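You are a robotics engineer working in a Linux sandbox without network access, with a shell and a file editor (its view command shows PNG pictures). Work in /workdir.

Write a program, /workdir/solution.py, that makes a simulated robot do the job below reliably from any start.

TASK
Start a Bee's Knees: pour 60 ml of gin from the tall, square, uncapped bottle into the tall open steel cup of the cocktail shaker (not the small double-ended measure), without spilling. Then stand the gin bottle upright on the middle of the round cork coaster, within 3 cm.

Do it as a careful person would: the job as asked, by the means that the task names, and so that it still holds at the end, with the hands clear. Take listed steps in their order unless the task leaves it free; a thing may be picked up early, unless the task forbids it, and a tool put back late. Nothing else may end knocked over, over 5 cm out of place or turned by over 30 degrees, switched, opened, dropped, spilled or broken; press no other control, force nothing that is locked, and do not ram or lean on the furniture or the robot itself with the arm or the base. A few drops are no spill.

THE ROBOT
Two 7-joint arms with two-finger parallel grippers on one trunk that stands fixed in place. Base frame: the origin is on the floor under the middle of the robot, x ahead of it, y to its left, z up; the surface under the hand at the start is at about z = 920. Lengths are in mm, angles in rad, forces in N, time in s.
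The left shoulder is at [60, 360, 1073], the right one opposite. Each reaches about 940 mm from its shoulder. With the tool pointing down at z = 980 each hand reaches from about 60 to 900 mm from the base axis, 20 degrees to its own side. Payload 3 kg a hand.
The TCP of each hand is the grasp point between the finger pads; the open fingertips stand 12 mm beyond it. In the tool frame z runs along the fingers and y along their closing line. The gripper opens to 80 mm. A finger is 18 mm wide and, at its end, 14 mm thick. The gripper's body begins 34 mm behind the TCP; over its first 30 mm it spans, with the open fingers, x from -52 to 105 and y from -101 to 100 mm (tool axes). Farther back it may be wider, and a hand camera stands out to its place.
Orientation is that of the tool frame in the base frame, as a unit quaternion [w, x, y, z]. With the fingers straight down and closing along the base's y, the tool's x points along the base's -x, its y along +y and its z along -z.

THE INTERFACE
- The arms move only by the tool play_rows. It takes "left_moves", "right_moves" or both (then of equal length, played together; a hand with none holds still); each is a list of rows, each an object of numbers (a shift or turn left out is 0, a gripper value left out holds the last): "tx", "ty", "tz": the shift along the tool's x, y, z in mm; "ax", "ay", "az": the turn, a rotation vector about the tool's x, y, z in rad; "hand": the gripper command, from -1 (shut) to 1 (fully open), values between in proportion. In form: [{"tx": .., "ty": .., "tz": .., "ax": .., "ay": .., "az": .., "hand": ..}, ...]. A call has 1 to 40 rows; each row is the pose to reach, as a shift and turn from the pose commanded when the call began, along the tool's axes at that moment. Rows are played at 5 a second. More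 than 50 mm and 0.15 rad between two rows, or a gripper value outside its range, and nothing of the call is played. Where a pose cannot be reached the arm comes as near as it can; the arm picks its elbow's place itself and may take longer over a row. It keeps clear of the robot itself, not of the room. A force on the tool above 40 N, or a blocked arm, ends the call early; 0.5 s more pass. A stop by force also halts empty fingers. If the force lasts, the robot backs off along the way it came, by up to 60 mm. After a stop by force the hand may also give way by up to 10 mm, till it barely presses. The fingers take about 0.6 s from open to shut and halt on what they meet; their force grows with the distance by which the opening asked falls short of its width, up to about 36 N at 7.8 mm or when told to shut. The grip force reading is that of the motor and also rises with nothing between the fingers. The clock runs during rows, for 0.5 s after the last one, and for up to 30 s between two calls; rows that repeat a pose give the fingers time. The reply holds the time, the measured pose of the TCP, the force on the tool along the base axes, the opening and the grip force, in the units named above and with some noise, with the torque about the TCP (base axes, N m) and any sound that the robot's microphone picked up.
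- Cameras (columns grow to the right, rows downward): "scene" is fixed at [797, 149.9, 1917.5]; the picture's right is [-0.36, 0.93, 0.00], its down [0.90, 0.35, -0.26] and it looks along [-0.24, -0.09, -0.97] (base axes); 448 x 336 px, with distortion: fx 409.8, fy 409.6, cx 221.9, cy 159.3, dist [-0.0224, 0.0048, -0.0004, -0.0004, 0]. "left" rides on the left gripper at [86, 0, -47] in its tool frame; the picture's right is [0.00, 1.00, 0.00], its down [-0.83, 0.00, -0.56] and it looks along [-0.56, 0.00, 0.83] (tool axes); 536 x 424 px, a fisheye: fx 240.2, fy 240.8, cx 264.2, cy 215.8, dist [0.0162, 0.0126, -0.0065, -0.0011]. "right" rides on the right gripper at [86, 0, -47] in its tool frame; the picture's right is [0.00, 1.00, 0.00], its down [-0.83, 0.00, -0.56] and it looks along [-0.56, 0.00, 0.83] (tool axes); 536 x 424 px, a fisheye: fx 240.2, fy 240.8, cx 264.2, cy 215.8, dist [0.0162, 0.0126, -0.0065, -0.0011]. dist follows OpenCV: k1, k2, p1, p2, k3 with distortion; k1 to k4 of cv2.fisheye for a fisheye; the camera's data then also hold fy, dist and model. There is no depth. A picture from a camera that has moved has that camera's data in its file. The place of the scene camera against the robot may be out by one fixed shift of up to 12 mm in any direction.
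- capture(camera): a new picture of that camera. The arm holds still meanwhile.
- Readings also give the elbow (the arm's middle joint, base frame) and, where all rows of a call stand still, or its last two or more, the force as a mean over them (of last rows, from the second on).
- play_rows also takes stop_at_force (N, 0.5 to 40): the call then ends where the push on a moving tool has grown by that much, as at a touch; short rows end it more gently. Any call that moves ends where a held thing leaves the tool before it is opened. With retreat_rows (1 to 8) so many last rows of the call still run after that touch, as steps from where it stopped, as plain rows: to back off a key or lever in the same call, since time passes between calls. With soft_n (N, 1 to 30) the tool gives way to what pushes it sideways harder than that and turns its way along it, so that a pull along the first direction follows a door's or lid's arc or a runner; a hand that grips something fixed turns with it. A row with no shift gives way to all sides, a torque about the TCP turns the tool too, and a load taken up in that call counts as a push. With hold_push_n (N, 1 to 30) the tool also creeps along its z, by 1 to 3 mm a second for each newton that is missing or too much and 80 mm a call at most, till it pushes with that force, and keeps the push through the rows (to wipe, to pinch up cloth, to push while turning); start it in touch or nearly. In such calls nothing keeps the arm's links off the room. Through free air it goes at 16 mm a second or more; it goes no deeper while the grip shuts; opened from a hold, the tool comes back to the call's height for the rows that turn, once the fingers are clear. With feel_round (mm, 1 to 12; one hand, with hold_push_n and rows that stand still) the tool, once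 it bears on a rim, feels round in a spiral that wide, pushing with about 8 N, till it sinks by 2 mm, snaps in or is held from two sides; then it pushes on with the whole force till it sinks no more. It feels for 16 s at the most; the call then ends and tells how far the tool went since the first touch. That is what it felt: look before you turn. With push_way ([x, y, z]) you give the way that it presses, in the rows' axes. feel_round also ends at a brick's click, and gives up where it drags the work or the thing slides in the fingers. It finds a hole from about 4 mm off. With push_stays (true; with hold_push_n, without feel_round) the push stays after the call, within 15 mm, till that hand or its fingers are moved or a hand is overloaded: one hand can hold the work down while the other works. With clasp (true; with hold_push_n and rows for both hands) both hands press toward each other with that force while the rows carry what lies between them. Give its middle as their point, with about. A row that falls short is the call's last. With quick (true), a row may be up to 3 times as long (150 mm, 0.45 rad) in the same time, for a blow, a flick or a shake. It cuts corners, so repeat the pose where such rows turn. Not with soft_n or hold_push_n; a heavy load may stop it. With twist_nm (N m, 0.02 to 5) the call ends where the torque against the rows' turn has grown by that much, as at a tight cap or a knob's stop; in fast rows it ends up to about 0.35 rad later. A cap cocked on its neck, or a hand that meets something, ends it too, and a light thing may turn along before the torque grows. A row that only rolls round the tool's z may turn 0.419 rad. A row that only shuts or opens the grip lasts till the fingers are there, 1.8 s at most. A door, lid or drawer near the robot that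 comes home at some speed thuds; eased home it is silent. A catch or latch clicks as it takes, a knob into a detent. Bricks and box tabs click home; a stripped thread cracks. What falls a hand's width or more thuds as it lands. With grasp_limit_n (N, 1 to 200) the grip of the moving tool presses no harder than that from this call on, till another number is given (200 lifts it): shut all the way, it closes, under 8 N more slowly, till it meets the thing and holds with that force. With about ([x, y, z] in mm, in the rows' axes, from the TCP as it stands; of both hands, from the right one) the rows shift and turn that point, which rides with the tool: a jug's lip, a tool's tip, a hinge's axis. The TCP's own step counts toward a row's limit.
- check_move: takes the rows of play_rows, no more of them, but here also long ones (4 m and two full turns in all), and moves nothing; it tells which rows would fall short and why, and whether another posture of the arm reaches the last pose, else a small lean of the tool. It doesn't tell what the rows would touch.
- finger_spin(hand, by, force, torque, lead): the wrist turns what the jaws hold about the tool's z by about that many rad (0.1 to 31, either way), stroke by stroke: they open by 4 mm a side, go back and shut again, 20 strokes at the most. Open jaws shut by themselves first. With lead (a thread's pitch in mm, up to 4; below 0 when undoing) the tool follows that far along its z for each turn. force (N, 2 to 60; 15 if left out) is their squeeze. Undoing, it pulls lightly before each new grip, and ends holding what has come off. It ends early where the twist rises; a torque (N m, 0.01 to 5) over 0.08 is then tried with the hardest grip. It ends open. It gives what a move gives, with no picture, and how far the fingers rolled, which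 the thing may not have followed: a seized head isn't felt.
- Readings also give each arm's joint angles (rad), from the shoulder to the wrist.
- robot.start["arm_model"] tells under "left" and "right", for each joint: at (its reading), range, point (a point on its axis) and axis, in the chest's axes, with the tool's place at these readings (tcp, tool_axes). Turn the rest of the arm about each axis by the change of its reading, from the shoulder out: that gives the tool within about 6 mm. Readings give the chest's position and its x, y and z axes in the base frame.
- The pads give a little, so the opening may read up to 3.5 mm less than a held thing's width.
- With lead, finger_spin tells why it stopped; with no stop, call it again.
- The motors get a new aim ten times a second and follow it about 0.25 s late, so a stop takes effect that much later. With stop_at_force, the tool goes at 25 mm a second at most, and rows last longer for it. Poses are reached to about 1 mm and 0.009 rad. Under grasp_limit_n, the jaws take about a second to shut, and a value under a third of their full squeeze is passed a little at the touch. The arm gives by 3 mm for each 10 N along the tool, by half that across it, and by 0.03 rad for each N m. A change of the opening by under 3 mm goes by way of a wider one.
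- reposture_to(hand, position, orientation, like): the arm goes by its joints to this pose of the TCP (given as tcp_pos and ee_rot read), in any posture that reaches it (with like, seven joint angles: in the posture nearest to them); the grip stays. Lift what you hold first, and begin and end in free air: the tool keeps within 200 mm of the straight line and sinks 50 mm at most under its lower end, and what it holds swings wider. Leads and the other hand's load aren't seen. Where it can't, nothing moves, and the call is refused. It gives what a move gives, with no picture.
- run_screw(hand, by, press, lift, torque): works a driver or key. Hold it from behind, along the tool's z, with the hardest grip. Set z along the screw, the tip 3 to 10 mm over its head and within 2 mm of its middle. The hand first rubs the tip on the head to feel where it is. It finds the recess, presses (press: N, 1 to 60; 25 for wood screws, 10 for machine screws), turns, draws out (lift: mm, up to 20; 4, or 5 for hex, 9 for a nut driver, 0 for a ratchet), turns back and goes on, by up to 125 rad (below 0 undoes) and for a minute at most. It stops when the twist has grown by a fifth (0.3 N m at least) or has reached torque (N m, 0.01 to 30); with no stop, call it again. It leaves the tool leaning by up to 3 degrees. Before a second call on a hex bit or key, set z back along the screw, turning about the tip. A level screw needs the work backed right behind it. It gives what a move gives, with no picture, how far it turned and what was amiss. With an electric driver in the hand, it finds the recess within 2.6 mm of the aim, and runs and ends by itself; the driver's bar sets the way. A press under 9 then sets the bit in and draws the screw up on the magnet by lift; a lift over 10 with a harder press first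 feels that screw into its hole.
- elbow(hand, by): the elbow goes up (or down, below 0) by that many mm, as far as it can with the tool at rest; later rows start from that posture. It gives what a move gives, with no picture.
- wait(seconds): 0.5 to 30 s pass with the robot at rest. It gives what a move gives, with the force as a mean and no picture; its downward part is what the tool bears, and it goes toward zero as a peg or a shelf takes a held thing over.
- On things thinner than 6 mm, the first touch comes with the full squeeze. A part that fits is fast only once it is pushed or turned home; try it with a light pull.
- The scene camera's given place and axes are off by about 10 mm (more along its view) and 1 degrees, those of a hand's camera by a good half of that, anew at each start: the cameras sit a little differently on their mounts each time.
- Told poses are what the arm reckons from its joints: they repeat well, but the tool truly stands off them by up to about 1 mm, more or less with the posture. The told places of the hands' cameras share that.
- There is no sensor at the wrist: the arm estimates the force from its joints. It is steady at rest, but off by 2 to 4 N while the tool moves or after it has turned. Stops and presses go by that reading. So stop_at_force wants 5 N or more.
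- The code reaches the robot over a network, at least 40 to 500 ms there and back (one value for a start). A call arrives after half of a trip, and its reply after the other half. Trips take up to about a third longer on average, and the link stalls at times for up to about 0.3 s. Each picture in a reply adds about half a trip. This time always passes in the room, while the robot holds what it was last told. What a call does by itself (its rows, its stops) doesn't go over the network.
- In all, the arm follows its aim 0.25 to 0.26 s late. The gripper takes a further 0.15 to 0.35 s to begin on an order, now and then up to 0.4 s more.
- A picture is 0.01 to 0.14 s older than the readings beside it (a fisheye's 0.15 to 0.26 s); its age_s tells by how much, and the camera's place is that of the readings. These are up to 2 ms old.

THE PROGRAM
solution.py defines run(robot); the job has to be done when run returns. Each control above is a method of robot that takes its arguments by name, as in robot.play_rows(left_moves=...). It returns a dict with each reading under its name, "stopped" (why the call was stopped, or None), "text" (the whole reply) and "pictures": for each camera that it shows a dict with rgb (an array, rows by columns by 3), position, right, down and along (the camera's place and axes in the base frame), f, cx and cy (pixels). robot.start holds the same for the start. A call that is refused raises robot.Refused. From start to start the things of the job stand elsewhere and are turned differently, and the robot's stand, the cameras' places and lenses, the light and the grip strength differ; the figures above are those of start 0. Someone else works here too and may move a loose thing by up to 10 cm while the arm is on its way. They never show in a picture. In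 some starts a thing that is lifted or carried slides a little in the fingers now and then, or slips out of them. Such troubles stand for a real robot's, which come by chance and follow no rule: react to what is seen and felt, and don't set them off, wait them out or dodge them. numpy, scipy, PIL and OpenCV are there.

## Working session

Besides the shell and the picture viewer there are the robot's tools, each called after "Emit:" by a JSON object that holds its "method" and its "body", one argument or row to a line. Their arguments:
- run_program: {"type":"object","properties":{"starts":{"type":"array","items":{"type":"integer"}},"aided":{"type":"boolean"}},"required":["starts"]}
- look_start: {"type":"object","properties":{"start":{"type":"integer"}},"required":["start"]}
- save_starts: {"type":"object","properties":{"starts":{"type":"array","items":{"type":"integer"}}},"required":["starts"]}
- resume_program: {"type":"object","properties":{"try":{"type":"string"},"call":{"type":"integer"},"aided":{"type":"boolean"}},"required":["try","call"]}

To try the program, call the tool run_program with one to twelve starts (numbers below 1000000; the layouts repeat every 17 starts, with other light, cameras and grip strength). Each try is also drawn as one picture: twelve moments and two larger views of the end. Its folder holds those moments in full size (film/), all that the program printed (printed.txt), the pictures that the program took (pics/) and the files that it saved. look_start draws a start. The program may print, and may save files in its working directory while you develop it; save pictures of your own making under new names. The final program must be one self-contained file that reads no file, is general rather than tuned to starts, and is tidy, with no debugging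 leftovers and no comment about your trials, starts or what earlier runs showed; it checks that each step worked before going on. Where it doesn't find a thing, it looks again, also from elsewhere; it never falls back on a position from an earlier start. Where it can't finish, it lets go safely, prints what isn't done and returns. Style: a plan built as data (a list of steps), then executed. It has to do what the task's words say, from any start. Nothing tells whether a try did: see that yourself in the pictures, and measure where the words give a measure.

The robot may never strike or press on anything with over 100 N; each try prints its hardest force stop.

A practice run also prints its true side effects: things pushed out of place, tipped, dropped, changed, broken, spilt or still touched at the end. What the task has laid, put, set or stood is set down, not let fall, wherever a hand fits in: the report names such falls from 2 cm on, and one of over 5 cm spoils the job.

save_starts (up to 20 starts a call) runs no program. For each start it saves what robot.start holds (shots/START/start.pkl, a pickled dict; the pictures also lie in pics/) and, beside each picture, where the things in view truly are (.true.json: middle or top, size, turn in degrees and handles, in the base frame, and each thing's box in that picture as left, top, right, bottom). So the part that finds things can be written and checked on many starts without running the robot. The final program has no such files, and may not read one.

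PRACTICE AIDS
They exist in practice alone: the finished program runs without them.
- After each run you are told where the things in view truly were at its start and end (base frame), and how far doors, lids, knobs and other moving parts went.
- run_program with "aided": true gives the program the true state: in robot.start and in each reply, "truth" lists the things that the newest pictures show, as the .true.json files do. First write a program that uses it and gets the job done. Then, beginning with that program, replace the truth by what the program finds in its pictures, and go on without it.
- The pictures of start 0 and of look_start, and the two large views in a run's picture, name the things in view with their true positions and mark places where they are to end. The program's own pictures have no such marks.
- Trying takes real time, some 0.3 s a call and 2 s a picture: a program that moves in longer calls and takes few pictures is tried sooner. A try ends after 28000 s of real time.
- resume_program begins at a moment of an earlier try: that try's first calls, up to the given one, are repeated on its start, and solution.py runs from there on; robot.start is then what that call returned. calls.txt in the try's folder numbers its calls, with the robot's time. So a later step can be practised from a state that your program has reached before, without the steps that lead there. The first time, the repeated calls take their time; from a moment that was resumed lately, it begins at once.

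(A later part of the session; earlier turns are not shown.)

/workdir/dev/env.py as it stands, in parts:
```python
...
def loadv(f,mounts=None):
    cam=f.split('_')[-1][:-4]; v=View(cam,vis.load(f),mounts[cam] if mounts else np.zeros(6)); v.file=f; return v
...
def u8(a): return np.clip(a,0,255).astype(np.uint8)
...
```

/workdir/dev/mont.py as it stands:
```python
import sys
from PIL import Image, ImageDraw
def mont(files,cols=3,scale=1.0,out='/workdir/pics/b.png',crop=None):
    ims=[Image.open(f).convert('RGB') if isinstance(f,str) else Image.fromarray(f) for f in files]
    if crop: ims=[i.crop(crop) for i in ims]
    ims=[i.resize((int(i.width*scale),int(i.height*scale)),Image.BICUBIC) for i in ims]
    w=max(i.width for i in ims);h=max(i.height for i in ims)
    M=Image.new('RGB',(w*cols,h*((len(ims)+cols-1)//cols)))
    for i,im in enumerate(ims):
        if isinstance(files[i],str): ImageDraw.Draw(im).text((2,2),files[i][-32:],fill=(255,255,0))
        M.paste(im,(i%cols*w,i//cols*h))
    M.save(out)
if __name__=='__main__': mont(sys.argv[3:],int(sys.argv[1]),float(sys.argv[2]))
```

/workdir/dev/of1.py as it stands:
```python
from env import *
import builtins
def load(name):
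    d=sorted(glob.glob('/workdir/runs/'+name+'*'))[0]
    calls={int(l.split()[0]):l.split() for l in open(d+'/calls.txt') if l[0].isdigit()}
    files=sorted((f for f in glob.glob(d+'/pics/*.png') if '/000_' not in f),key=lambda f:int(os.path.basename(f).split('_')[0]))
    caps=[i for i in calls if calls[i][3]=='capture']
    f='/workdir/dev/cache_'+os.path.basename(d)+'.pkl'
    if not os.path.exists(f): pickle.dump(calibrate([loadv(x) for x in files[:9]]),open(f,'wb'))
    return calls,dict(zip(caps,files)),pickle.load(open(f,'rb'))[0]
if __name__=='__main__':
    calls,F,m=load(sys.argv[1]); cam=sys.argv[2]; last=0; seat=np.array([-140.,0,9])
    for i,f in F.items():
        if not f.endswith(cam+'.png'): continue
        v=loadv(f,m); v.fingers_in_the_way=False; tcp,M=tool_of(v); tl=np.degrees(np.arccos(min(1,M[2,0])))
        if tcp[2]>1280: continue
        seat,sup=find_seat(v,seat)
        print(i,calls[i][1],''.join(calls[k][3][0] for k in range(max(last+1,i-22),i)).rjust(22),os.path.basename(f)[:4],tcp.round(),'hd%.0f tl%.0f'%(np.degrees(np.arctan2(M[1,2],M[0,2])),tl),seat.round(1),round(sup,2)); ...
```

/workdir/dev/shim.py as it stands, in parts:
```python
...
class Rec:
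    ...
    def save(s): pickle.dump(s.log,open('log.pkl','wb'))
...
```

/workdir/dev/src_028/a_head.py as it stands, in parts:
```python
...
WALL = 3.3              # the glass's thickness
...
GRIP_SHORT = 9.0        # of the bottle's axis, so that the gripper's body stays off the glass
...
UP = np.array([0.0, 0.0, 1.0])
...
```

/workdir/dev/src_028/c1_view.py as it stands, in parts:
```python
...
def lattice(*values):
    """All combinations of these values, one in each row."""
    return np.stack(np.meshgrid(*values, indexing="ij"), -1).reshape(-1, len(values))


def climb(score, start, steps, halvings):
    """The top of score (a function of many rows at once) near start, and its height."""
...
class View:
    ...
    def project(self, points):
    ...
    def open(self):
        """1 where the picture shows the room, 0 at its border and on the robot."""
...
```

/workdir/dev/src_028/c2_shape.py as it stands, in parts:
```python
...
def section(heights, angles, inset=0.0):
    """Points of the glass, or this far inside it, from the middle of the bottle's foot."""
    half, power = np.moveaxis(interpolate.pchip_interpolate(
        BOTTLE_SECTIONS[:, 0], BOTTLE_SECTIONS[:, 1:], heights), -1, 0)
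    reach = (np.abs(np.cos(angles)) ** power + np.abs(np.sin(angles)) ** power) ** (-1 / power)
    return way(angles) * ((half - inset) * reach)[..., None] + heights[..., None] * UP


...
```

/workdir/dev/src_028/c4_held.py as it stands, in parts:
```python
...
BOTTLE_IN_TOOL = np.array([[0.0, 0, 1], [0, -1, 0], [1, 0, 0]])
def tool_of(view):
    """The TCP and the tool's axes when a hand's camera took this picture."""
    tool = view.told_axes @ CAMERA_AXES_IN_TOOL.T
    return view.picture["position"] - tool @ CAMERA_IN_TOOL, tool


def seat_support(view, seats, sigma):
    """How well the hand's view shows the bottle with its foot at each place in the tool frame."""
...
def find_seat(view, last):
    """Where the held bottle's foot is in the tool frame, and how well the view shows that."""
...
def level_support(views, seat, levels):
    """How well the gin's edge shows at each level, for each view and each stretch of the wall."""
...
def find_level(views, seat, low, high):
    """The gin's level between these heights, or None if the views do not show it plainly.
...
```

```bash
cd /workdir; sed -n '/^class Gauge/,/^# -----/p' solution.py; sed -n '/^def tool_of/,/^# -----/p' solution.py
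```

```text
class Gauge:
    """Counts the poured gin by the bottle's level, and learns the tilt at which it runs."""

    FLOW = 2.0              # ml for each row and each degree past that tilt
    RUNS_ON = 0.7           # rows for which the gin runs while the bottle tips and comes back
    ML_PER_DEGREE = 55.0    # that leave the bottle while that tilt grows by a degree

    def __init__(self):
        self.poured, self.onset = 0.0, 80.55
        self.level = None
        self.tipped = False     # since the last reading
        self.portion = None     # the degrees and rows of that tip, if the bottle followed them

    @property
    def done(self):
        return self.poured > WANTED_ML - 2.0

    def likely_levels(self):
        if self.level is None:
            return np.array(LEVELS)
        return self.level + np.array([-17, 2] if self.tipped else [-6, 4])

    def _past_onset(self, amount, rows):
        return ((self.poured + amount / 2) / self.ML_PER_DEGREE
                + amount / (rows + self.RUNS_ON) / self.FLOW)

    def next_portion(self):
        """The tilt in degrees and the rows to stay there, for a good half of what is missing."""
        amount = 1.0 + 0.58 * (WANTED_ML - self.poured)
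        rows = int(np.clip(1 + amount / 5, 2, 6))
        degrees = self.onset + self._past_onset(amount, rows)
        if degrees > 89:
            raise Trouble("no gin is seen to leave the bottle")
        self.tipped, self.portion = True, (degrees, rows)
        return self.portion

    def note(self, level):
        if self.tipped:
            amount = (self.level - level) * ML_PER_MM
            if self.portion:
                degrees, rows = self.portion
                onset = degrees - self._past_onset(max(0, amount), rows)
                self.onset += min(0.5 * (onset - self.onset), 0.5)
            self.poured += amount
        self.level, self.tipped = level, False


# ---------------------------------------------------------------- the job
def tool_of(view):
    """The TCP and the tool's axes when a hand's camera took this picture."""
    tool = view.told_axes @ CAMERA_AXES_IN_TOOL.T
    return view.picture["position"] - tool @ CAMERA_IN_TOOL, tool


def seat_support(view, seats, sigma):
    """How well the hand's view shows the bottle with its foot at each place in the tool frame."""
    tcp, tool = tool_of(view)
    middle = seats.mean(0)
    points, normals, tangents = SHOULDER.outline(view.position, tcp + tool @ middle,
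                                                 tool @ BOTTLE_IN_TOOL)
    pixel = norm(points - view.position)[:, None] / view.picture["f"]
    weight = view.sees(points) * view.sees(points + 2 * tool[:, 0])
    points = points + ((seats - middle) @ tool.T)[:, None]
    profile = ((0.7, 0), (0.15, -1.5), (0.15, -3), (-1, (1.5 + 2 * sigma) * pixel))
    return sum(share * view.support(points + offset * normals, tangents, sigma)
               for share, offset in profile) @ weight / (30 + weight.sum())


def find_seat(view, last):
    """Where the held bottle's foot is in the tool frame, and how well the view shows that."""
    layers = [lattice([-height], (-1, 0, 1), GRIP_SHORT + np.arange(-7, 7.1))
              for height in np.arange(GRIP_HEIGHT - 12, GRIP_HEIGHT + 60)]
    rough = np.concatenate([seat_support(view, layer, 2.5) for layer in layers])
    kept, new = (climb(partial(seat_support, view, sigma=1.0), start, (0.4, 0.4, 0.4), 2)
                 for start in (last, np.vstack(layers)[rough.argmax()]))
    return new if new[1] > kept[1] + 0.025 else kept


def level_support(views, seat, levels):
    """How well the gin's edge shows at each level, for each view and each stretch of the wall."""
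    supports = []
    wall = section(np.zeros(100), np.radians(np.linspace(-99, 99, 100)), WALL)
    for view in views:
        tcp, tool = tool_of(view)
        axes = tool @ BOTTLE_IN_TOOL
        edge = (wall - np.outer(wall @ axes[2] / axes[2, 2], UP)) @ axes.T
        points = tcp + tool @ seat + edge + levels[:, None, None] * axes[:, 2]
        supports.append(view.support(points, 0.3 * np.gradient(edge, axis=0), 1.0))
    return np.hstack(supports).reshape(len(levels), -1, 5).mean(2)


def find_level(views, seat, low, high):
    """The gin's level between these heights, or None if the views do not show it plainly.

    The views are of the bottle at several tilts. The gin's edge shows in all of them and all
    round the wall, as labels, reflections and things behind the glass do not.
    """
    levels = np.arange(low - 4, high + 4, 0.1)
    supports = level_support(views, seat, levels)

    def profile(sigma, order=0):
        ranked = np.sort(ndimage.gaussian_filter1d(supports, sigma, axis=0, order=order))
        quarter = ranked.shape[1] // 4
        return ranked[:, quarter:-quarter].mean(1)

    bands = profile(11) * (levels > low) * (levels < high)
    band = bands.argmax()
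    rival = bands[np.abs(levels - levels[band]) > 3.5].max()
    if bands[band] < max(0.12, 1.2 * rival):
        return None
    # The meniscus shows as a band, whose middle and upper flank are the steadiest marks.
    flank = band + profile(6, order=1)[band:band + 25].argmin()
    return (levels[band] + levels[flank]) / 2


# ---------------------------------------------------------------- moving
```

```bash
cd /workdir/dev; cat > hg5.py <<'E'
from of1 import *
import env
name='029_start930014'; calls,F,m=load(name)
def V(i):
    v=loadv(F[i],m); v.fingers_in_the_way=False; return v
seat=np.array([-140.,0,9]); ids=[i for i in F if F[i].endswith('left.png') and tool_of(loadv(F[i],m))[0][2]<1270 and 55<i<260]
tl={i:np.degrees(np.arccos(min(1,tool_of(V(i))[1][2,0]))) for i in ids}; ims=[]
for k,i in enumerate(ids):
    if tl[i]>5: continue
    if i==156: seat=np.array([-140.,0,9])
    s,sup=find_seat(V(i),seat)
    if sup>.12: seat=s
    if k+2<len(ids) and tl[ids[k+1]]>10:
        vs=[V(j) for j in ids[k:k+3]]; se=tool_of(vs[0])[0][2]+seat[0]-920
        lv=find_level(vs,seat,166-se,190-se)
        print(i,seat.round(1),'se %.1f'%se,lv and round(lv+se-.068*np.clip(-seat[0]-140+se,0,12),2))
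        if i in(87,224,246):
            row=[]
            for v in vs:
                tcp,tool=tool_of(v); axes=tool@BOTTLE_IN_TOOL; wall=section(np.zeros(14),np.radians(np.linspace(-90,90,14)),WALL); edge=(wall-np.outer(wall@axes[2]/axes[2,2],UP))@axes.T
                im=cv2.resize(u8(v.rgb*1.2),None,fx=1.2,fy=1.2,interpolation=cv2.INTER_CUBIC)
                for p in ((v.project(tcp+tool@seat+edge+lv*axes[:,2])+.5)*1.2-.5).round().astype(int): cv2.circle(im,tuple(map(int,p)),1,(255,0,0),-1)
                row.append(im)
            ims.append(np.hstack(row))
Image.fromarray(np.vstack(ims)).save('/tmp/lv14.png')
E
python hg5.py
```

```text
READ 185.45591929999867 0.2714116633066658 0.059169872137918335
87 [-143.3   -0.2   13.9] se 0.0 186.22
READ 178.99035669999904 0.26299271669731666 0.08410170938052147
109 [-143.2   -0.4   14.1] se 0.4 180.05
READ 176.06773009999924 0.18651434758338228 0.10479913601354497
131 [-144.    -0.4   13.9] se -0.4 176.4
READ 175.21723259999905 0.29395469679736463 0.09536269726255742
160 [-140.5   -1.5    8.1] se 0.1 176.06
READ 172.73754199999925 0.29440639447039596 0.09912643891872881
182 [-140.4   -1.7    8.1] se 0.6 174.13
READ 172.19460599999937 0.3243413905934781 0.12204736353721064
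204 [-142.9   -0.6    9. ] se 0.9 173.54
READ 172.94626209999947 0.34563554666985746 0.11107741508500876
224 [-147.2   -0.4    9.1] se 0.2 173.4
READ 171.44294989999923 0.34785391547877376 0.114446565362496
246 [-147.3   -0.3    9.2] se 0.6 172.17
```

View /tmp/lv14.png

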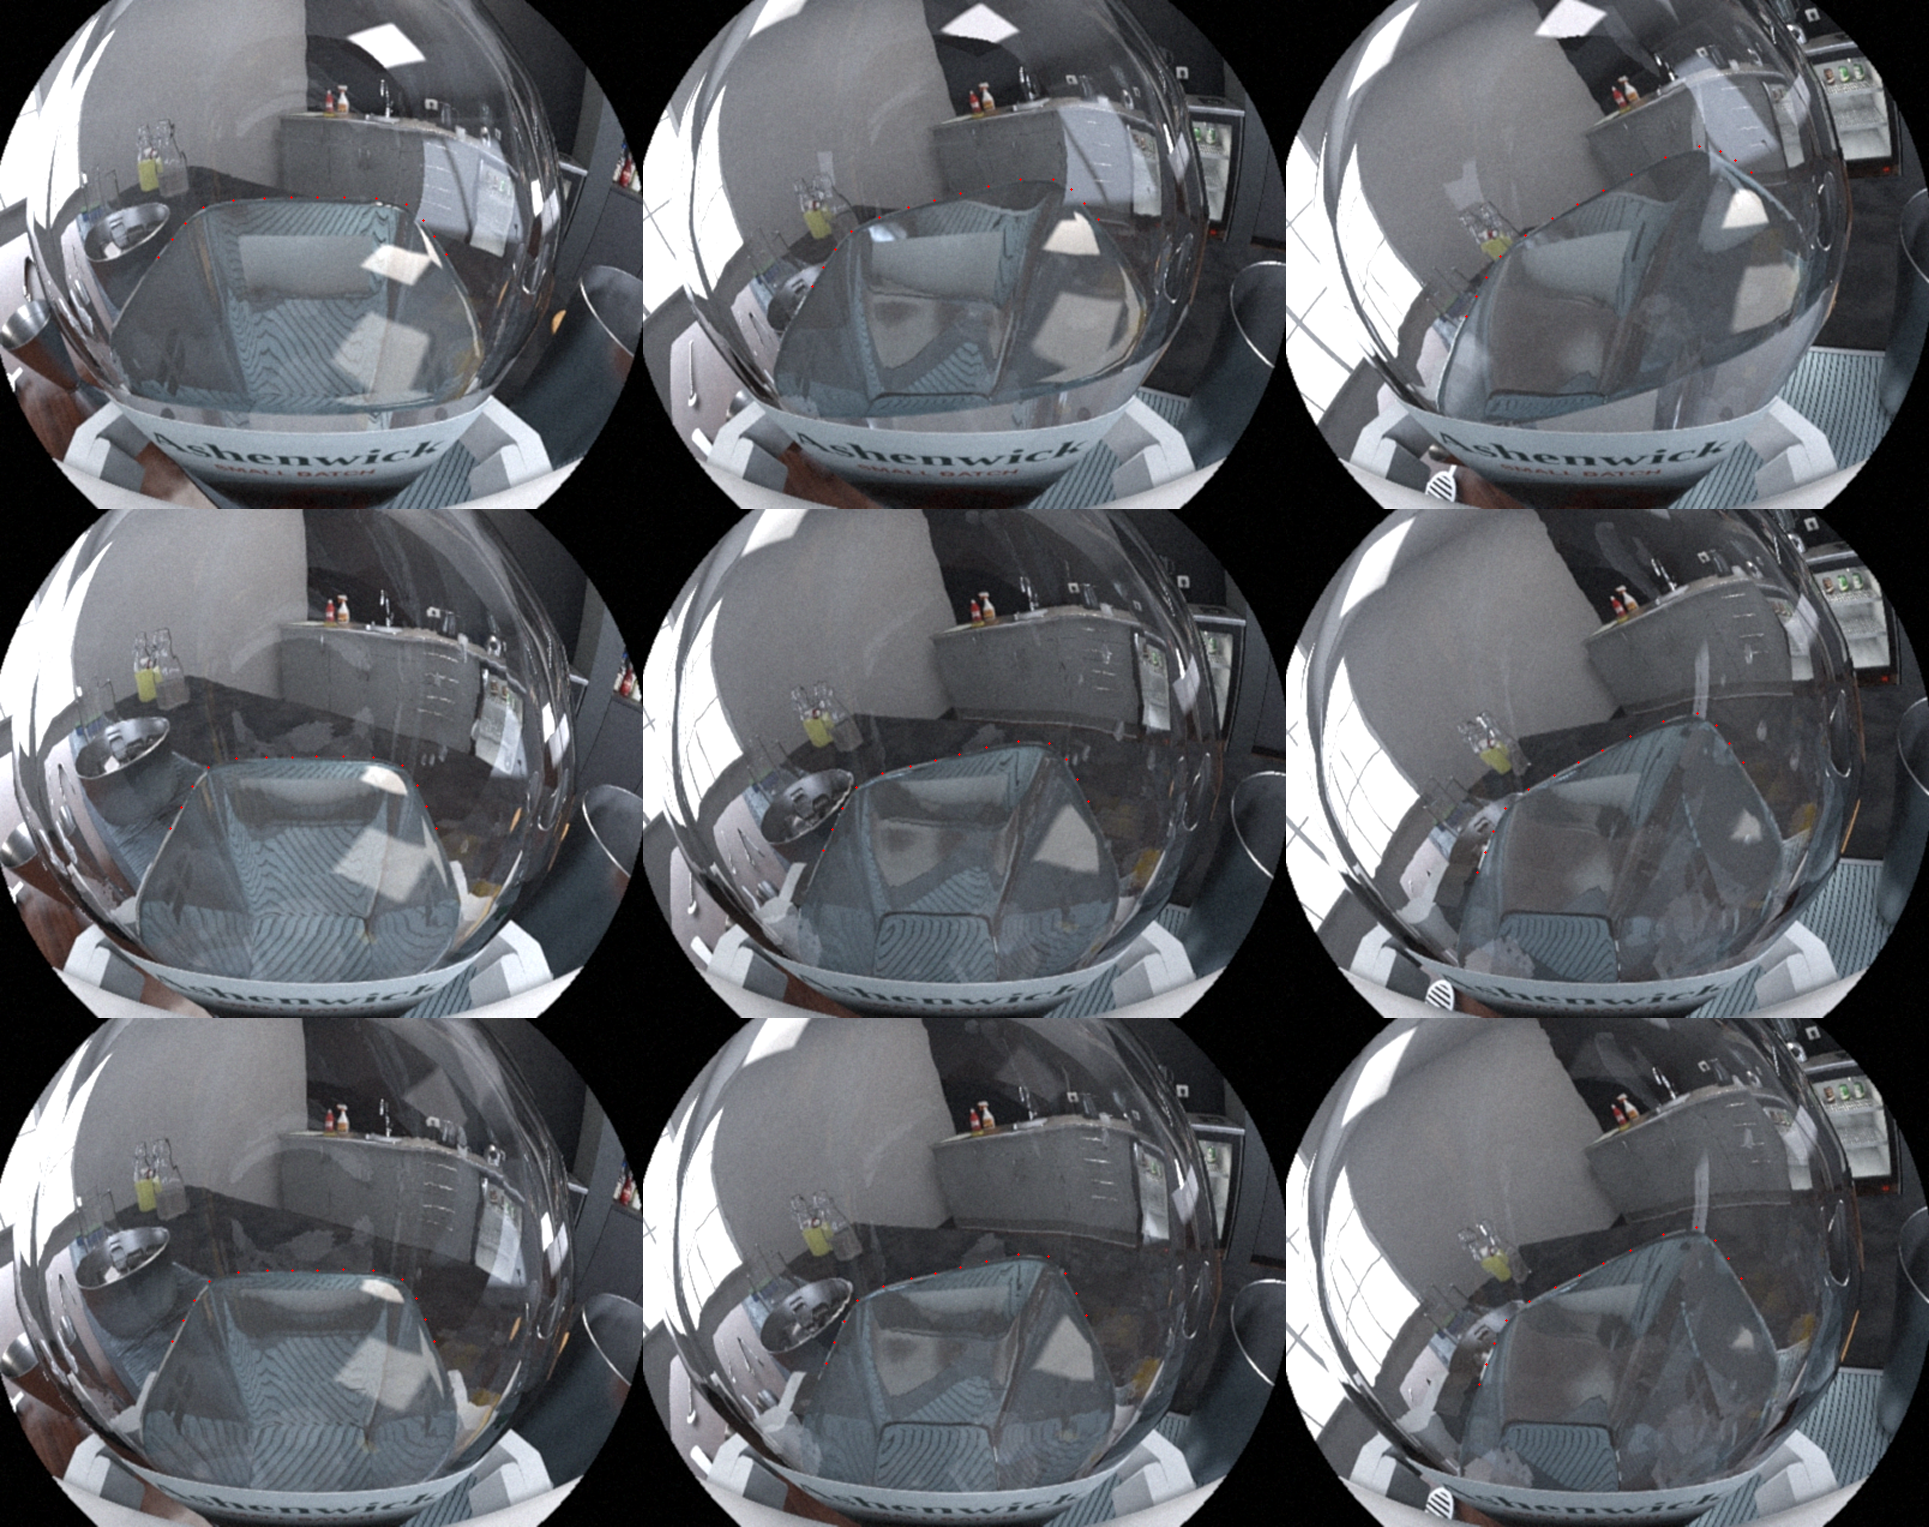

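```bash
cd /workdir/dev; ls ../runs | cut -c1-3 | uniq -c | tail -14 | tr '\n' ' '; (python of4.py 027 > a.txt 2>&1 & python of4.py 024 025 026 > b.txt 2>&1; wait); cat a.txt b.txt; python - <<'E'
import pickle,glob,numpy as np
R=[r for f in sorted(glob.glob('reads_*.pkl')) for r in pickle.load(open(f,'rb'))]
print(len(R),len({r['run'] for r in R}),'rest',sum(r['rest'] for r in R))
se=np.array([r['se'] for r in R if r['rest']]); y=np.array([r['seat'][1] for r in R])
print('se',np.percentile(se,[1,5,25,50,75,95,99]).round(1),'y',np.percentile(y,[1,5,25,50,75,95,99]).round(1))
for r in R:
    if abs(r['se']-.4)>1.5 or abs(r['seat'][1])>1.: print(r['run'],r['i'],r['seat'].round(1),round(r['se'],1),round(r['slide'],1))
E
```

```text
      6 016       6 017       3 018      11 019      12 020      12 021      12 022       2 023       1 024      12 025      10 026      12 027       6 028      12 029 027 61
/workdir/runs/024_start1023 Trouble('the cameras could not be calibrated on the counter')
024 0
025 61
026 52
606 104 rest 589
se [-1.7 -0.7 -0.1  0.4  1.   2.3  5.7] y [-0.9 -0.6 -0.2  0.   0.3  1.   1.7]
017_start110 139 [-137.2   -0.2    9.2] 1.9 -0.5
017_start110 160 [-137.4   -0.4    9.3] 2.2 0.1
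017_start110 181 [-137.    -0.5    9.3] 2.7 0.1
017_start110 202 [-137.1   -0.5    9.3] 2.9 0.3
017_start66 136 [-135.2    2.     8.9] 5.4 0.4
017_start66 161 [-135.     1.7    9. ] 5.6 0.5
017_start66 186 [-134.9    1.7    9.1] 6.0 0.6
017_start66 211 [-134.4    1.7    9.1] 6.6 -0.2
017_start66 236 [-134.     1.6    9.1] 7.0 0.0
019_start177 77 [-137.2    0.5    9.3] 2.2 0.5
019_start179 79 [-140.3    0.4    9.5] 3.0 1.2
019_start179 101 [-140.3    0.6    9.6] 3.6 3.6
019_start181 106 [-137.4    0.     7.6] 2.5 -0.3
019_start181 181 [-137.9    0.9    4.8] 2.2 4.3
019_start181 201 [-141.9    0.5    5.6] 1.9 0.1
019_start183 236 [-140.     1.    11.4] 0.0 0.1
019_start183 258 [-148.4    1.1   12.1] 0.7 5.1
019_start183 287 [-140.3    1.3    5.7] 0.6 -0.3
019_start183 309 [-140.7    1.3    6.1] 1.0 0.1
019_start183 331 [-141.5    1.2    6. ] 0.7 -0.2
020_start1027 120 [-140.5    0.2   11.1] 3.7 -0.3
020_start1027 173 [-127.4   -1.7    8.4] 11.6 10.6
020_start1027 203 [-127.7   -2.2    8.6] 0.0 12.5
020_start1027 229 [-127.9   -2.     8.6] 0.0 13.3
020_start1027 255 [-127.5   -2.4    8.5] 0.0 17.2
020_start1028 257 [-140.4    1.1   14.2] 8.7 8.1
020_start1028 288 [-142.8    0.2    7.1] -2.0 -0.7
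021_start1020 160 [-147.5   -0.2   11. ] 2.1 6.0
021_start1020 185 [-137.1   -0.5    8. ] 2.4 6.2
021_start1020 205 [-142.9   -0.2    8.2] 2.5 0.6
021_start1020 236 [-138.    -0.4   10.3] 2.2 0.5
021_start1020 258 [-1.40e+02 -1.00e-01  1.03e+01] 2.0 3.4
021_start1020 278 [-143.3   -0.3   10.4] 2.0 0.4
021_start1020 309 [-138.4   -0.5    8.5] 2.2 0.3
021_start1020 356 [-1.378e+02 -1.000e-01  9.700e+00] 2.6 0.1
021_start1020 378 [-1.475e+02 -1.000e-01  9.800e+00] 2.2 0.4
021_start51006 110 [-142.     0.     8.7] -1.2 0.3
021_start51006 178 [-140.3   -0.3   15.1] -1.2 0.2
021_start51006 200 [-142.7   -0.2   15.4] -1.5 0.0
021_start51006 222 [-144.7   -0.2   15.9] -1.1 -0.1
021_start51006 244 [-147.5   -0.3   15.9] -1.7 -0.2
021_start51006 266 [-150.1   -0.3   16.1] -1.7 0.2
021_start51008 229 [-138.7    0.7    7.9] 2.1 0.3
021_start51008 271 [-146.8    0.6    8.3] 2.7 1.6
021_start51008 301 [-131.8    0.5    9.5] 8.6 6.7
021_start51008 405 [-142.6    2.8   16.8] 2.8 4.2
021_start51008 427 [-143.1    3.1   17.2] 4.3 5.3
021_start51008 449 [-150.3    1.    15.2] -1.2 3.8
022_start300009 165 [-138.5    1.1    8.9] 1.8 0.2
022_start300009 187 [-138.8    1.1    8.9] 2.0 0.6
022_start300009 209 [-138.6    1.1    9.1] 2.2 0.9
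022_start300009 235 [-138.5    1.2    9.2] 2.7 1.6
022_start300011 123 [-154.4    0.4    9.4] -1.3 -2.0
022_start300011 145 [-154.2    0.2    9.8] -1.2 -1.7
025_start412352 166 [-137.2    1.1    9.9] 2.4 0.4
025_start412352 192 [-137.2    1.1   10. ] 2.3 0.6
025_start412352 214 [-137.2    1.1   10. ] 2.3 -0.7
025_start412352 236 [-137.     1.1   10. ] 2.6 -0.1
026_start7003 300 [-1.416e+02 -1.000e-01  1.130e+01] 3.5 3.0
026_start7003 322 [-1.457e+02 -1.000e-01  1.150e+01] 2.2 2.4
027_start820012 140 [-140.5    1.7    8.3] -0.1 0.4
027_start820012 166 [-141.     1.2    8.4] -0.6 -0.7
027_start820012 192 [-140.5    1.5    8.4] 0.0 -12.2
027_start820012 218 [-140.5    1.5    8.4] -0.1 -12.3
027_start820012 244 [-140.1    1.1    8.4] 0.7 -11.5
027_start820021 94 [-141.5   -0.6    8.7] -1.5 -0.5
027_start820021 116 [-142.    -0.3    8.7] -1.8 -0.8
027_start820021 138 [-141.7   -0.3    8.8] -1.2 -1.3
027_start820021 160 [-141.7   -0.3    8.8] -1.4 -1.3
027_start820021 182 [-142.1   -0.2    8.8] -1.9 0.2
028_start930002 279 [-152.2   -0.2   13.4] 2.1 0.2
028_start930002 310 [-137.2   -0.2    8.7] 2.4 4.6
028_start930002 330 [-141.7   -0.3    9.5] 2.2 4.9
028_start930002 359 [-137.3    0.     4.5] 2.3 0.0
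028_start930002 381 [-144.1    0.     5.9] 2.7 0.6
028_start930002 425 [-1.496e+02  1.000e-01  5.900e+00] 2.1 0.1
028_start930003 121 [-138.     0.     9.7] 1.9 0.2
028_start930006 101 [-150.5   -0.2   11.3] 2.0 0.1
028_start930006 151 [-147.     0.     6.7] 2.2 -0.2
028_start930006 177 [-146.4    0.     6.8] 3.2 6.0
028_start930006 197 [-152.1   -0.2    7.4] 2.2 0.2
028_start930006 223 [-152.    -0.2    7.5] 2.2 0.2
029_start930014 160 [-145.8    1.4    7. ] -5.2 0.0
029_start930014 182 [-145.8    1.4    7. ] -4.8 -6.2
029_start930014 204 [-147.     1.6    7.1] -3.2 0.8
029_start930014 224 [-147.4    1.6    7.1] -0.0 -0.1
```

```bash
cd /workdir/dev; for f in of5 of6 of8 of9 of10 of11; do echo "## $f"; cut -c1-260 $f.py | head -24; done; sed -n '/^def section/,/^# -----/p' ../solution.py | head -50; grep -n "^SHOULDER\|^LEVELS\|^BOTTLE_IN_TOOL" ../solution.py; sed -n '/^def climb/,/^def counter_grid/p;/    def edges/,/^def counter_matches/p' ../solution.py
```

```text
## of5
import pickle,glob,numpy as np,itertools,sys
from scipy import ndimage
np.set_printoptions(linewidth=200,suppress=True,precision=2)
G=lambda a,s,**k: ndimage.gaussian_filter1d(a,s,**k)
R=[r for f in sorted(glob.glob('reads_*.pkl')) for r in pickle.load(open(f,'rb'))]
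L=np.arange(155,200,.1)
def agg(S,a,b,how):
    P=G(S[:,:,a:b],10,axis=1).transpose(1,0,2).reshape(len(L),-1)
    if how=='mean': return P.mean(1)
    if how=='med': return np.median(P,1)
    if how=='low': return np.sort(P,1)[:,:P.shape[1]*3//4].mean(1)
    if how=='trim': return np.sort(P,1)[:,P.shape[1]//4:P.shape[1]*3//4].mean(1)
    if how=='clip': return np.clip(P,0,.3).mean(1)
good=[r for r in R if abs(r['slide'])<1]
for r in good: r['band']=agg(r['S'],1,19,'trim').argmax()
if __name__=='__main__':
  print(len(R),len(good))
  for (a,b),how in itertools.product([(4,16),(2,18),(0,20)],['mean','med','low','trim','clip']):
    o=[]
    for r in good:
        p=agg(r['S'],a,b,how); near=abs(L-L[r['band']])<=3.5
        o.append((p[near].max(),p[~near].max(),L[p.argmax()]-L[r['band']]))
    o=np.array(o); q=o[:,1]/o[:,0]
    print(a,b,how.ljust(5),'peak',np.percentile(o[:,0],[0,1,5,50]),'rival/peak',np.percentile(q,[50,90,95,99,100]),'>.9:',(q>.9).sum(),'>.7:',(q>.7).sum())
## of6
from of5 import *
from scipy.stats import trim_mean
def prof(S,a,b,s,order,how):
    P=G(S[:,:,a:b],s,axis=1,order=order).transpose(1,0,2).reshape(len(L),-1)
    return P.mean(1) if how=='mean' else trim_mean(P,.25,axis=1)
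def est(r,kind,a,b,s,how,views=slice(None)):
    k=r['band']; S=r['S'][views]
    if kind=='peak': return L[k-15+prof(S,a,b,s,0,how)[k-15:k+15].argmax()]
    if kind=='up': return L[k+prof(S,a,b,s,1,how)[k:k+35].argmin()]
    if kind=='up25': return L[k+prof(S,a,b,s,1,how)[k:k+25].argmin()]
    if kind=='down': return L[k-30+prof(S,a,b,s,1,how)[k-30:k].argmax()]
    if kind=='mid': return (est(r,'up25',a,b,s,how,views)+est(r,'down',a,b,s,how,views))/2
    if kind=='mix': return (est(r,'up25',a,b,s,how,views)+est(r,'peak',a,b,12,how,views))/2
n=0;run=None
for r in R:
    if r['run']!=run: n=0; run=r['run']
    n+=r['tips']; r['n']=n; r['slid']=-r['seat'][0]-140+r['se']
first=np.array([r['rest'] and (k==0 or good[k-1]['run']!=r['run']) and L[r['band']]>182.5 for k,r in enumerate(good)]); slid=np.array([r['slid'] for r in good]); cor=.068*np.clip(slid,0,12)
if __name__=='__main__':
  print(first.sum())
  for kind,s in [('peak',10),('up',6),('up25',6),('mix',6)]:
    for (a,b),how in [((4,16),'mean'),((4,16),'trim'),((0,20),'mean'),((0,20),'trim')]:
        e=np.array([est(r,kind,a,b,s,how) for r in good]); ev=np.array([[est(r,kind,a,b,s,how,slice(k,k+1)) for k in range(3)] for r in good])
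        f=(e-cor)[first]; d=ev-ev.mean(1,keepdims=True)
## of8
from of6 import *
D=[]
for r in R:
    r['band']=30+agg(r['S'],0,20,'trim')[30:-30].argmax()
    ev=np.array([est(r,'mix',0,20,6,'trim',slice(k,k+1)) for k in range(3)]); pk=np.array([agg(r['S'][k:k+1],0,20,'trim')[r['band']] for k in range(3)])
    if r['run'][9:] in sys.argv[1:]: print(r['run'],r['i'],r['tips'],r['seat'],'slide %.1f se %.1f'%(r['slide'],r['se']),ev,pk)
    D.append((r['slide'],ev[0]-ev[2],ev[0]-ev[1],pk.min()))
D=np.array(D)
for a,b in[(-99,-1),(-1,-.4),(-.4,.4),(.4,.8),(.8,1.5),(1.5,3),(3,99)]:
    m=(D[:,0]>a)&(D[:,0]<=b); print(a,b,m.sum(),np.percentile(D[m,1],[0,5,25,50,75,95,100]),np.percentile(D[m,3],[0,5,50,100]))
## of9
from of6 import *
import collections
print('no rest',collections.Counter((r['run'],int(r['run'].split('start')[1])%17) for r in R if not r['rest']))
for (a,b),how in itertools.product([(2,18),(0,20)],['mean','med','low','trim']):
    o=[]
    for r in good:
        p=agg(r['S'][:1],a,b,how); near=abs(L-L[r['band']])<=3.5
        o.append((p[near].max(),p[~near].max(),L[p.argmax()]-L[r['band']]))
    o=np.array(o); q=o[:,1]/o[:,0]
    print(a,b,how.ljust(5),'peak',np.percentile(o[:,0],[0,1,5,50]),'rival/peak',np.percentile(q,[50,90,95,99,100]),'>.9:',(q>.9).sum(),'>.7:',(q>.7).sum())
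print(np.mean([G(r['S'][0],10,axis=0)[r['band']] for r in good],0))
for kind,s in [('peak',10),('peak',14),('up25',6),('up25',9),('mix',6),('mix',9)]:
  for how in('mean','trim'):
    d=np.array([est(r,kind,0,20,s,how,slice(0,1))-est(r,'mix',0,20,6,'mean',slice(1,3)) for r in good]); run=np.array([r['run'] for r in good])
    for x in set(run): d[run==x]-=np.median(d[run==x])
    print(kind,s,how,d.std().round(2),np.percentile(d,[0,1,5,95,99,100]))
## of10
from env import *
from u1 import nums
X=[];
for r in runs2('017','019','020','021','023'):
    z0=None; out=[]; lastg=0
    shut=[i for i,(n,kw,R) in enumerate(r.log) if n=='play_rows' and any(v[0].get('hand')==-1 for k,v in kw.items() if k.endswith('moves'))]
    for l in r.lines:
        if l[2]=='SEAT':
            n=nums(l[3]); seat=n[:3]; g=max([i for i in shut if i<int(l[0])])
            if g!=lastg: s0=seat; lastg=g
        if l[2]=='SLID' and 'felt' not in l[3]: se=nums(l[3])[-1]
        if l[2]=='LEVEL': out.append((nums(l[3])[0],se,-seat[0]-140+se,seat[2]-s0[2]))
    if not out: continue
    if out[0][1]!=0 and out[0][0]>183: X.append(out[0])
    o=np.array(out)
    if np.abs(o[:,3]).max()>1.2 and r.name[:3]>'019':
        print(r.name[9:]); 
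        for nm,v in(('slid',o[:,2]),('dz  ',o[:,3]),('ml  ',(o[0,0]-o[:,0])*4.75),('cor ',(o[0,0]-o[:,0]+.5*(o[:,3]-o[0,3]))*4.75)): print('  ',nm,*['%5.1f'%x for x in v])
X=np.array(X)
for cols in([1],[1,2],[1,3],[1,2,3]):
    A=np.c_[np.ones(len(X)),X[:,cols]]; c=np.linalg.lstsq(A,X[:,0],rcond=None)[0]; print(cols,c,(X[:,0]-A@c).std().round(2))
## of11
from of1 import *
import env
R=[r for f in sorted(glob.glob('reads_*.pkl')) for r in pickle.load(open(f,'rb')) if abs(r['slide'])<1]
log=[]; env.print=lambda *a: log.append(a[1:])
for run,g in itertools.groupby(R,lambda r:r['run']):
    m=pickle.load(open('cache_'+run+'.pkl','rb'))[0]; out=[]
    for r in g:
        vs=[loadv(f,m) for f in r['files']]
        for v in vs: v.fingers_in_the_way=False
        l=find_level(vs,r['seat'],*np.array(LEVELS)-r['se']); out.append(np.nan if l is None else l+r['se'])
    if np.isnan(out).any() or np.diff(out).max(initial=0)>.5 or '300008' in run: print(run,np.array(out).round(1))
o=np.array(log); print(len(o),o[:,1].min(),(o[:,2]/o[:,1]).max())
def section(heights, angles, inset=0.0):
    """Points of the glass, or this far inside it, from the middle of the bottle's foot."""
    half, power = np.moveaxis(interpolate.pchip_interpolate(
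        BOTTLE_SECTIONS[:, 0], BOTTLE_SECTIONS[:, 1:], heights), -1, 0)
    reach = (np.abs(np.cos(angles)) ** power + np.abs(np.sin(angles)) ** power) ** (-1 / power)
    return way(angles) * ((half - inset) * reach)[..., None] + heights[..., None] * UP


INNER_WALL = section(np.zeros(72), np.radians(np.arange(0, 360, 5)), WALL)
LEVELS = (145.0, 200.0)     # between which the gin's surface is looked for


class Glass:
    """The bottle's outer surface at some heights."""

    def __init__(self, heights):
        heights, angles = np.meshgrid(heights, np.radians(np.arange(0, 360, 3)), indexing="ij")
        self.points = section(heights, angles)
        normals = np.cross(section(heights, angles + 1e-3) - self.points,
                           section(heights + 0.1, angles) - self.points)
        self.normals = normals / norm(normals)[..., None]

    def outline(self, eye, foot, axes):
        """Points, normals and tangents of the outline seen from eye, for a bottle so placed."""
        facing = (((eye - foot) @ axes - self.points) * self.normals).sum(-1)
        ring, spot = np.nonzero(facing * np.roll(facing, 1, 1) < 0)
        share = (facing[ring, spot] / (facing[ring, spot] - facing[ring, spot - 1]))[:, None]
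        points, normals = (((1 - share) * values[ring, spot] + share * values[ring, spot - 1])
                           @ axes.T for values in (self.points, self.normals))
        tangents = np.cross(normals, foot + points - eye)
        return foot + points, normals, tangents / norm(tangents)[:, None]


# ---------------------------------------------------------------- finding things
758:LEVELS = (145.0, 200.0)     # between which the gin's surface is looked for
1038:SHOULDER = Glass(np.r_[np.arange(130, 170, 2.0), np.arange(170, 283, 1.0)])
1039:BOTTLE_IN_TOOL = np.array([[0.0, 0, 1], [0, -1, 0], [1, 0, 0]])
def climb(score, start, steps, halvings):
    """The top of score (a function of many rows at once) near start, and its height."""
    moves = lattice(*[(0, -step, step) if step else (0,) for step in steps])
    best = np.array(start, float)
    for _ in range(12 + 3 * halvings):
        scores = score(best + moves)
        best = best + moves[scores.argmax()]
        if scores.argmax() == 0:
            if not halvings:
                break
            moves, halvings = moves / 2, halvings - 1
    return best, scores.max()


def counter_grid(step, height=0.0, area=WORK_AREA):
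    def edges(self, sigma):
        """The picture's edge field, spread over sigma pixels."""
        if sigma not in self._edges:
            field = edge_field(blur(self.tones, 0.6)) * self.open[..., None]
            self._edges[sigma] = blur(field, sigma) * max(1, sigma / 1.2) ** 0.7
        return self._edges[sigma]

    def support(self, points, tangents, sigma):
        """How well the picture shows an edge along each tangent, from -1 to 1."""
        pixels = self.project(points)
        du, dv = np.moveaxis(self.project(points + tangents) - pixels, -1, 0)
        field = lookup(self.edges(sigma), pixels)
        return ((field[..., 0] * (dv * dv - du * du) - field[..., 1] * 2 * du * dv)
                / (du * du + dv * dv + 1e-9))


def counter_matches(views):
```

```bash
cd /workdir/dev; cat > sv1.py <<'E'
from of1 import *
import env
env.print=lambda *a:0
R=[r for f in sorted(glob.glob('reads_*.pkl')) for r in pickle.load(open(f,'rb'))]
part=int(sys.argv[1]); out=[]
def level(vs,seat,r,tz):
    se=(tz+seat[0]-920)*r['rest']; l=find_level(vs,seat,167-se,191-se)
    return np.nan if l is None else l+se
for r in R[part::2]:
    m=pickle.load(open('cache_'+r['run']+'.pkl','rb'))[0]; vs=[loadv(f,m) for f in r['files']]
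    for v in vs: v.fingers_in_the_way=False
    v=vs[0]; tz=tool_of(v)[0][2]; o=dict(run=r['run'],i=r['i'],tz=tz,rest=r['rest'],tips=r['tips'],slide=r['slide'],files=r['files'],fits={})
    layers=[lattice([-h],(-1,0,1),GRIP_SHORT+np.arange(-7,7.1)) for h in np.arange(128,200)]
    rough=np.concatenate([seat_support(v,l,2.5) for l in layers]); G=np.vstack(layers)
    o['fits']['old']=(r['seat'],seat_support(v,r['seat'][None],1.)[0],level(vs,r['seat'],r,tz))
    for k in (0,.01,.03,1):
        s,sup=climb(lambda p:seat_support(v,p,1.)-k*p[:,1]**2,G[(rough-k*G[:,1]**2).argmax()],(.4,.4,.4),2)
        o['fits'][k]=(s,sup,level(vs,s,r,tz))
    s,_,l=o['fits'][.03]
    if np.isfinite(l):
        se=(tz+s[0]-920)*r['rest']; Ls=l-se+np.arange(-5,4,.2)
        def sc(P): return np.array([ndimage.gaussian_filter1d(level_support(vs,p,Ls).mean(1),3).max() for p in P])
        j,sup=climb(sc,s,(0,.8,.8),2); o['fits']['joint']=(j,sup,level(vs,j,r,tz))
        h=(j+s)/2; o['fits']['half']=(h,sup,level(vs,h,r,tz))
    else: o['fits']['joint']=o['fits']['half']=(s,0,np.nan)
    out.append(o)
pickle.dump(out,open(f'sv_{part}.pkl','wb'))
E
time (python sv1.py 0 & python sv1.py 1; wait)
cat > sv2.py <<'E'
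import pickle,numpy as np,itertools,sys
np.set_printoptions(linewidth=200,suppress=True,precision=2)
O=sorted(pickle.load(open('sv_0.pkl','rb'))+pickle.load(open('sv_1.pkl','rb')),key=lambda o:(o['run'],o['i']))
for run,g in itertools.groupby(O,lambda o:o['run']):
    n=0
    for o in g: n+=o['tips']; o['n']=n; o['cor']=.068*np.clip(o['tz']-1060,0,12)*o['rest']
Gd=[o for o in O if o['rest'] and o['slide']<1]
if __name__=='__main__':
  for k in O[0]['fits']:
    se=np.array([o['tz']+o['fits'][k][0][0]-920 for o in O if o['rest']]); y=np.array([o['fits'][k][0][1] for o in Gd]); sup=np.array([o['fits'][k][1] for o in O])
    f=np.array([o['fits'][k][2]-o['cor'] for o in Gd if o['n']==0 and o['fits']['old'][2]>183]); f=f[np.isfinite(f)]
    rep=np.array([b['fits'][k][2]-b['cor']-a['fits'][k][2]+a['cor'] for a,b in zip(Gd,Gd[1:]) if a['run']==b['run'] and a['n']==b['n']])
    print(str(k).ljust(6),'se>3:',(abs(se-.4)>3).sum(),'sup<.12',(sup<.12).sum(),'y',np.percentile(y,[1,5,50,95,99]),'first',len(f),f.std().round(2),np.percentile(f-np.median(f),[0,5,25,75,95,100]),'rep',np.sort(rep)[:14])
  d=np.array([o['fits']['joint'][0]-o['fits'][.03][0] for o in Gd]); print(np.percentile(d,[1,5,25,50,75,95,99],axis=0).T)
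  for o in O:
    if o['run'][9:] in sys.argv[1:]: print(o['run'][9:],o['i'],o['n'],'%.1f'%(920-o['tz']),*['| %s %s %.2f %.1f'%(k,o['fits'][k][0].round(1),o['fits'][k][1],o['fits'][k][2]-o['cor']) for k in('old',.03,'joint')])
E
python sv2.py 66 820012 930014 412352 300009 183
```

```text
old    se>3: 15 sup<.12 2 y [-0.9 -0.6  0.   1.   1.6] first 102 0.52 [-1.23 -0.65 -0.28  0.3   1.    1.75] rep [-8.35 -8.16 -6.34 -6.26 -5.06 -4.93 -4.04 -3.41 -3.38 -2.92 -2.85 -2.37 -1.9  -1.53]
0      se>3: 21 sup<.12 2 y [-0.9 -0.6  0.   1.   1.6] first 102 0.52 [-1.24 -0.65 -0.29  0.29  0.99  1.75] rep [-8.8  -8.16 -6.34 -6.26 -5.06 -4.93 -4.04 -3.41 -3.38 -2.92 -2.85 -2.37 -1.94 -1.85]
0.01   se>3: 21 sup<.12 2 y [-0.8 -0.6  0.   0.9  1.4] first 102 0.52 [-1.24 -0.69 -0.3   0.35  0.99  1.75] rep [-8.35 -8.11 -6.34 -6.26 -5.06 -4.93 -4.04 -3.41 -3.38 -2.97 -2.85 -2.37 -1.9  -1.84]
0.03   se>3: 15 sup<.12 3 y [-0.7 -0.5  0.   0.7  1.1] first 102 0.54 [-1.24 -0.69 -0.29  0.31  0.96  1.98] rep [-8.35 -8.06 -6.34 -6.16 -5.01 -4.88 -4.04 -3.41 -3.38 -2.97 -2.9  -2.37 -1.85 -1.55]
1      se>3: 16 sup<.12 6 y [-0.1 -0.1  0.   0.1  0.1] first 102 0.56 [-1.25 -0.72 -0.34  0.37  1.08  1.68] rep [-8.25 -7.81 -6.54 -6.01 -5.33 -5.01 -4.04 -3.38 -3.26 -2.92 -2.9  -2.47 -2.   -1.58]
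joint  se>3: 15 sup<.12 6 y [-1.9 -0.9  0.1  0.8  1.3] first 102 0.7 [-1.89 -1.08 -0.45  0.53  1.08  1.76] rep [-8.46 -8.35 -5.34 -5.31 -5.21 -4.33 -4.04 -3.51 -2.98 -2.97 -2.95 -2.47 -2.15 -1.68]
half   se>3: 15 sup<.12 6 y [-1.   -0.7   0.    0.7   1.19] first 102 0.57 [-1.3  -0.8  -0.3   0.42  1.1   1.57] rep [-8.45 -8.36 -5.94 -5.71 -5.11 -4.73 -4.09 -3.61 -2.98 -2.95 -2.92 -2.47 -2.   -1.58]
[[ 0.   0.   0.   0.   0.   0.   0. ]
 [-1.8 -1.  -0.2  0.   0.2  0.6  1. ]
 [-3.2 -2.2 -1.2 -0.6  0.2  1.6  3. ]]
66 136 0 -140.6 | old [-135.2    2.     8.9] 0.26 186.8 | 0.03 [-147.     0.3    7.2] 0.16 186.7 | joint [-147.     0.7    5.8] 0.42 186.8
66 161 0 -140.6 | old [-135.     1.7    9. ] 0.27 178.6 | 0.03 [-135.     1.6    9. ] 0.19 178.6 | joint [-135.     0.6    9.2] 0.44 178.3
66 186 0 -140.9 | old [-134.9    1.7    9.1] 0.27 175.7 | 0.03 [-135.     1.4    9. ] 0.19 175.6 | joint [-135.     0.6    9.2] 0.44 175.3
66 211 0 -141.0 | old [-134.4    1.7    9.1] 0.29 175.6 | 0.03 [-135.3    1.5    9.1] 0.22 175.6 | joint [-135.3    0.7    9.3] 0.44 175.3
66 236 0 -141.0 | old [-134.     1.6    9.1] 0.29 174.1 | 0.03 [-135.     1.4    9.1] 0.22 174.0 | joint [-135.     0.6    9.1] 0.46 173.9
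183 236 0 -140.0 | old [-140.     1.    11.4] 0.29 186.2 | 0.03 [-140.     0.9   11.3] 0.26 186.2 | joint [-140.     1.5   11.5] 0.40 186.2
183 258 1 -149.1 | old [-148.4    1.1   12.1] 0.26 177.1 | 0.03 [-148.4    1.    12.1] 0.23 177.1 | joint [-148.4    1.2   13.3] 0.26 176.7
183 287 1 -140.9 | old [-140.3    1.3    5.7] 0.26 182.3 | 0.03 [-140.2    1.2    5.7] 0.21 182.3 | joint [-140.2    1.4    4.9] 0.42 182.6
183 309 2 -141.7 | old [-140.7    1.3    6.1] 0.23 176.8 | 0.03 [-140.7    1.1    6. ] 0.19 176.8 | joint [-140.7    1.3    5. ] 0.40 177.3
183 331 3 -142.2 | old [-141.5    1.2    6. ] 0.25 173.9 | 0.03 [-141.4    1.1    6. ] 0.21 173.9 | joint [-141.4    1.3    5.2] 0.41 174.3
300009 139 0 -140.2 | old [-138.7    0.9    8.8] 0.27 186.3 | 0.03 [-138.7    0.8    8.8] 0.25 186.4 | joint [-138.7    1.     7.4] 0.31 186.7
300009 165 1 -140.3 | old [-138.5    1.1    8.9] 0.26 178.9 | 0.03 [-138.8    0.9    8.9] 0.23 179.0 | joint [-138.8    0.9    7.9] 0.35 179.2
300009 187 2 -140.8 | old [-138.8    1.1    8.9] 0.26 176.1 | 0.03 [-138.8    1.     9. ] 0.23 176.2 | joint [-138.8    0.8    8.2] 0.35 176.4
300009 209 3 -140.8 | old [-138.6    1.1    9.1] 0.27 175.4 | 0.03 [-139.2    1.     9. ] 0.23 175.6 | joint [-139.2    0.8    8.2] 0.32 175.8
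300009 235 4 -141.2 | old [-138.5    1.2    9.2] 0.27 174.2 | 0.03 [-140.1    0.9    9.1] 0.24 174.3 | joint [-140.1    0.9    8.5] 0.36 174.4
412352 140 0 -139.3 | old [-137.7    1.     9.7] 0.25 185.4 | 0.03 [-137.4    0.9    9.8] 0.23 185.4 | joint [-137.4    0.5   10. ] 0.35 185.4
412352 166 1 -139.6 | old [-137.2    1.1    9.9] 0.25 178.1 | 0.03 [-136.5    1.     9.9] 0.22 178.1 | joint [-136.5    0.4   10.5] 0.34 178.1
412352 192 2 -139.5 | old [-137.2    1.1   10. ] 0.25 175.2 | 0.03 [-138.8    0.5    9.7] 0.20 175.5 | joint [-138.8    0.3   10.5] 0.36 175.2
412352 214 3 -139.5 | old [-137.2    1.1   10. ] 0.25 173.3 | 0.03 [-138.9    0.5    9.7] 0.21 173.6 | joint [-138.9    0.3   10.1] 0.37 173.5
412352 236 4 -139.6 | old [-137.     1.1   10. ] 0.26 172.5 | 0.03 [-138.     0.9   10. ] 0.22 172.6 | joint [-138.     0.3   10.6] 0.36 172.5
820012 140 0 -140.4 | old [-140.5    1.7    8.3] 0.18 187.2 | 0.03 [-138.1   -0.5    8.9] 0.17 187.7 | joint [-138.1    0.3   10.3] 0.34 186.9
820012 166 1 -140.4 | old [-141.     1.2    8.4] 0.15 179.5 | 0.03 [-142.     0.6    8.5] 0.15 179.7 | joint [-142.     0.6   11.7] 0.36 178.7
820012 192 2 -140.5 | old [-140.5    1.5    8.4] 0.17 176.9 | 0.03 [-138.3   -0.6    9.1] 0.16 177.4 | joint [-138.3    0.4   10.7] 0.35 176.3
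820012 218 3 -140.4 | old [-140.5    1.5    8.4] 0.17 174.4 | 0.03 [-138.4   -0.7    9.1] 0.17 175.5 | joint [-138.4    0.3   10.7] 0.35 174.3
820012 244 4 -140.8 | old [-140.1    1.1    8.4] 0.15 174.6 | 0.03 [-142.3    0.5    8.3] 0.14 174.8 | joint [-142.3    0.3   11.1] 0.36 173.9
930014 87 0 -143.3 | old [-143.3   -0.2   13.9] 0.18 186.2 | 0.03 [-143.3   -0.2   13.9] 0.18 186.2 | joint [-143.3   -1.6   13.3] 0.32 185.5
930014 109 1 -143.6 | old [-143.2   -0.4   14.1] 0.18 180.1 | 0.03 [-143.2   -0.4   14.1] 0.18 180.1 | joint [-143.2   -1.6   16.1] 0.31 178.9
930014 131 2 -143.6 | old [-143.3   -0.4   14.1] 0.18 176.4 | 0.03 [-144.    -0.4   14. ] 0.18 176.4 | joint [-144.    -2.    13.6] 0.21 175.5
930014 160 2 -140.6 | old [-145.8    1.4    7. ] 0.16 178.1 | 0.03 [-141.2   -0.4    8.6] 0.17 176.3 | joint [-141.2   -0.4    9.4] 0.33 176.1
930014 182 3 -141.0 | old [-145.8    1.4    7. ] 0.17 176.0 | 0.03 [-141.4   -0.6    8.6] 0.16 174.4 | joint [-141.4   -0.6    9.4] 0.35 174.2
930014 204 4 -143.8 | old [-147.     1.6    7.1] 0.17 175.3 | 0.03 [-143.5   -0.4    8.9] 0.16 173.5 | joint [-143.5   -0.6    8.5] 0.37 173.7
930014 224 4 -147.4 | old [-147.4    1.6    7.1] 0.17 175.5 | 0.03 [-147.2   -0.4    9.1] 0.17 173.4 | joint [-147.2   -0.6    8.7] 0.39 173.5
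930014 246 5 -147.9 | old [-147.2   -0.3    9.2] 0.18 172.2 | 0.03 [-147.2   -0.3    9.2] 0.18 172.2 | joint [-147.2   -0.7    8.6] 0.39 172.4
real	4m22.629s
user	8m5.873s
sys	0m14.214s
```

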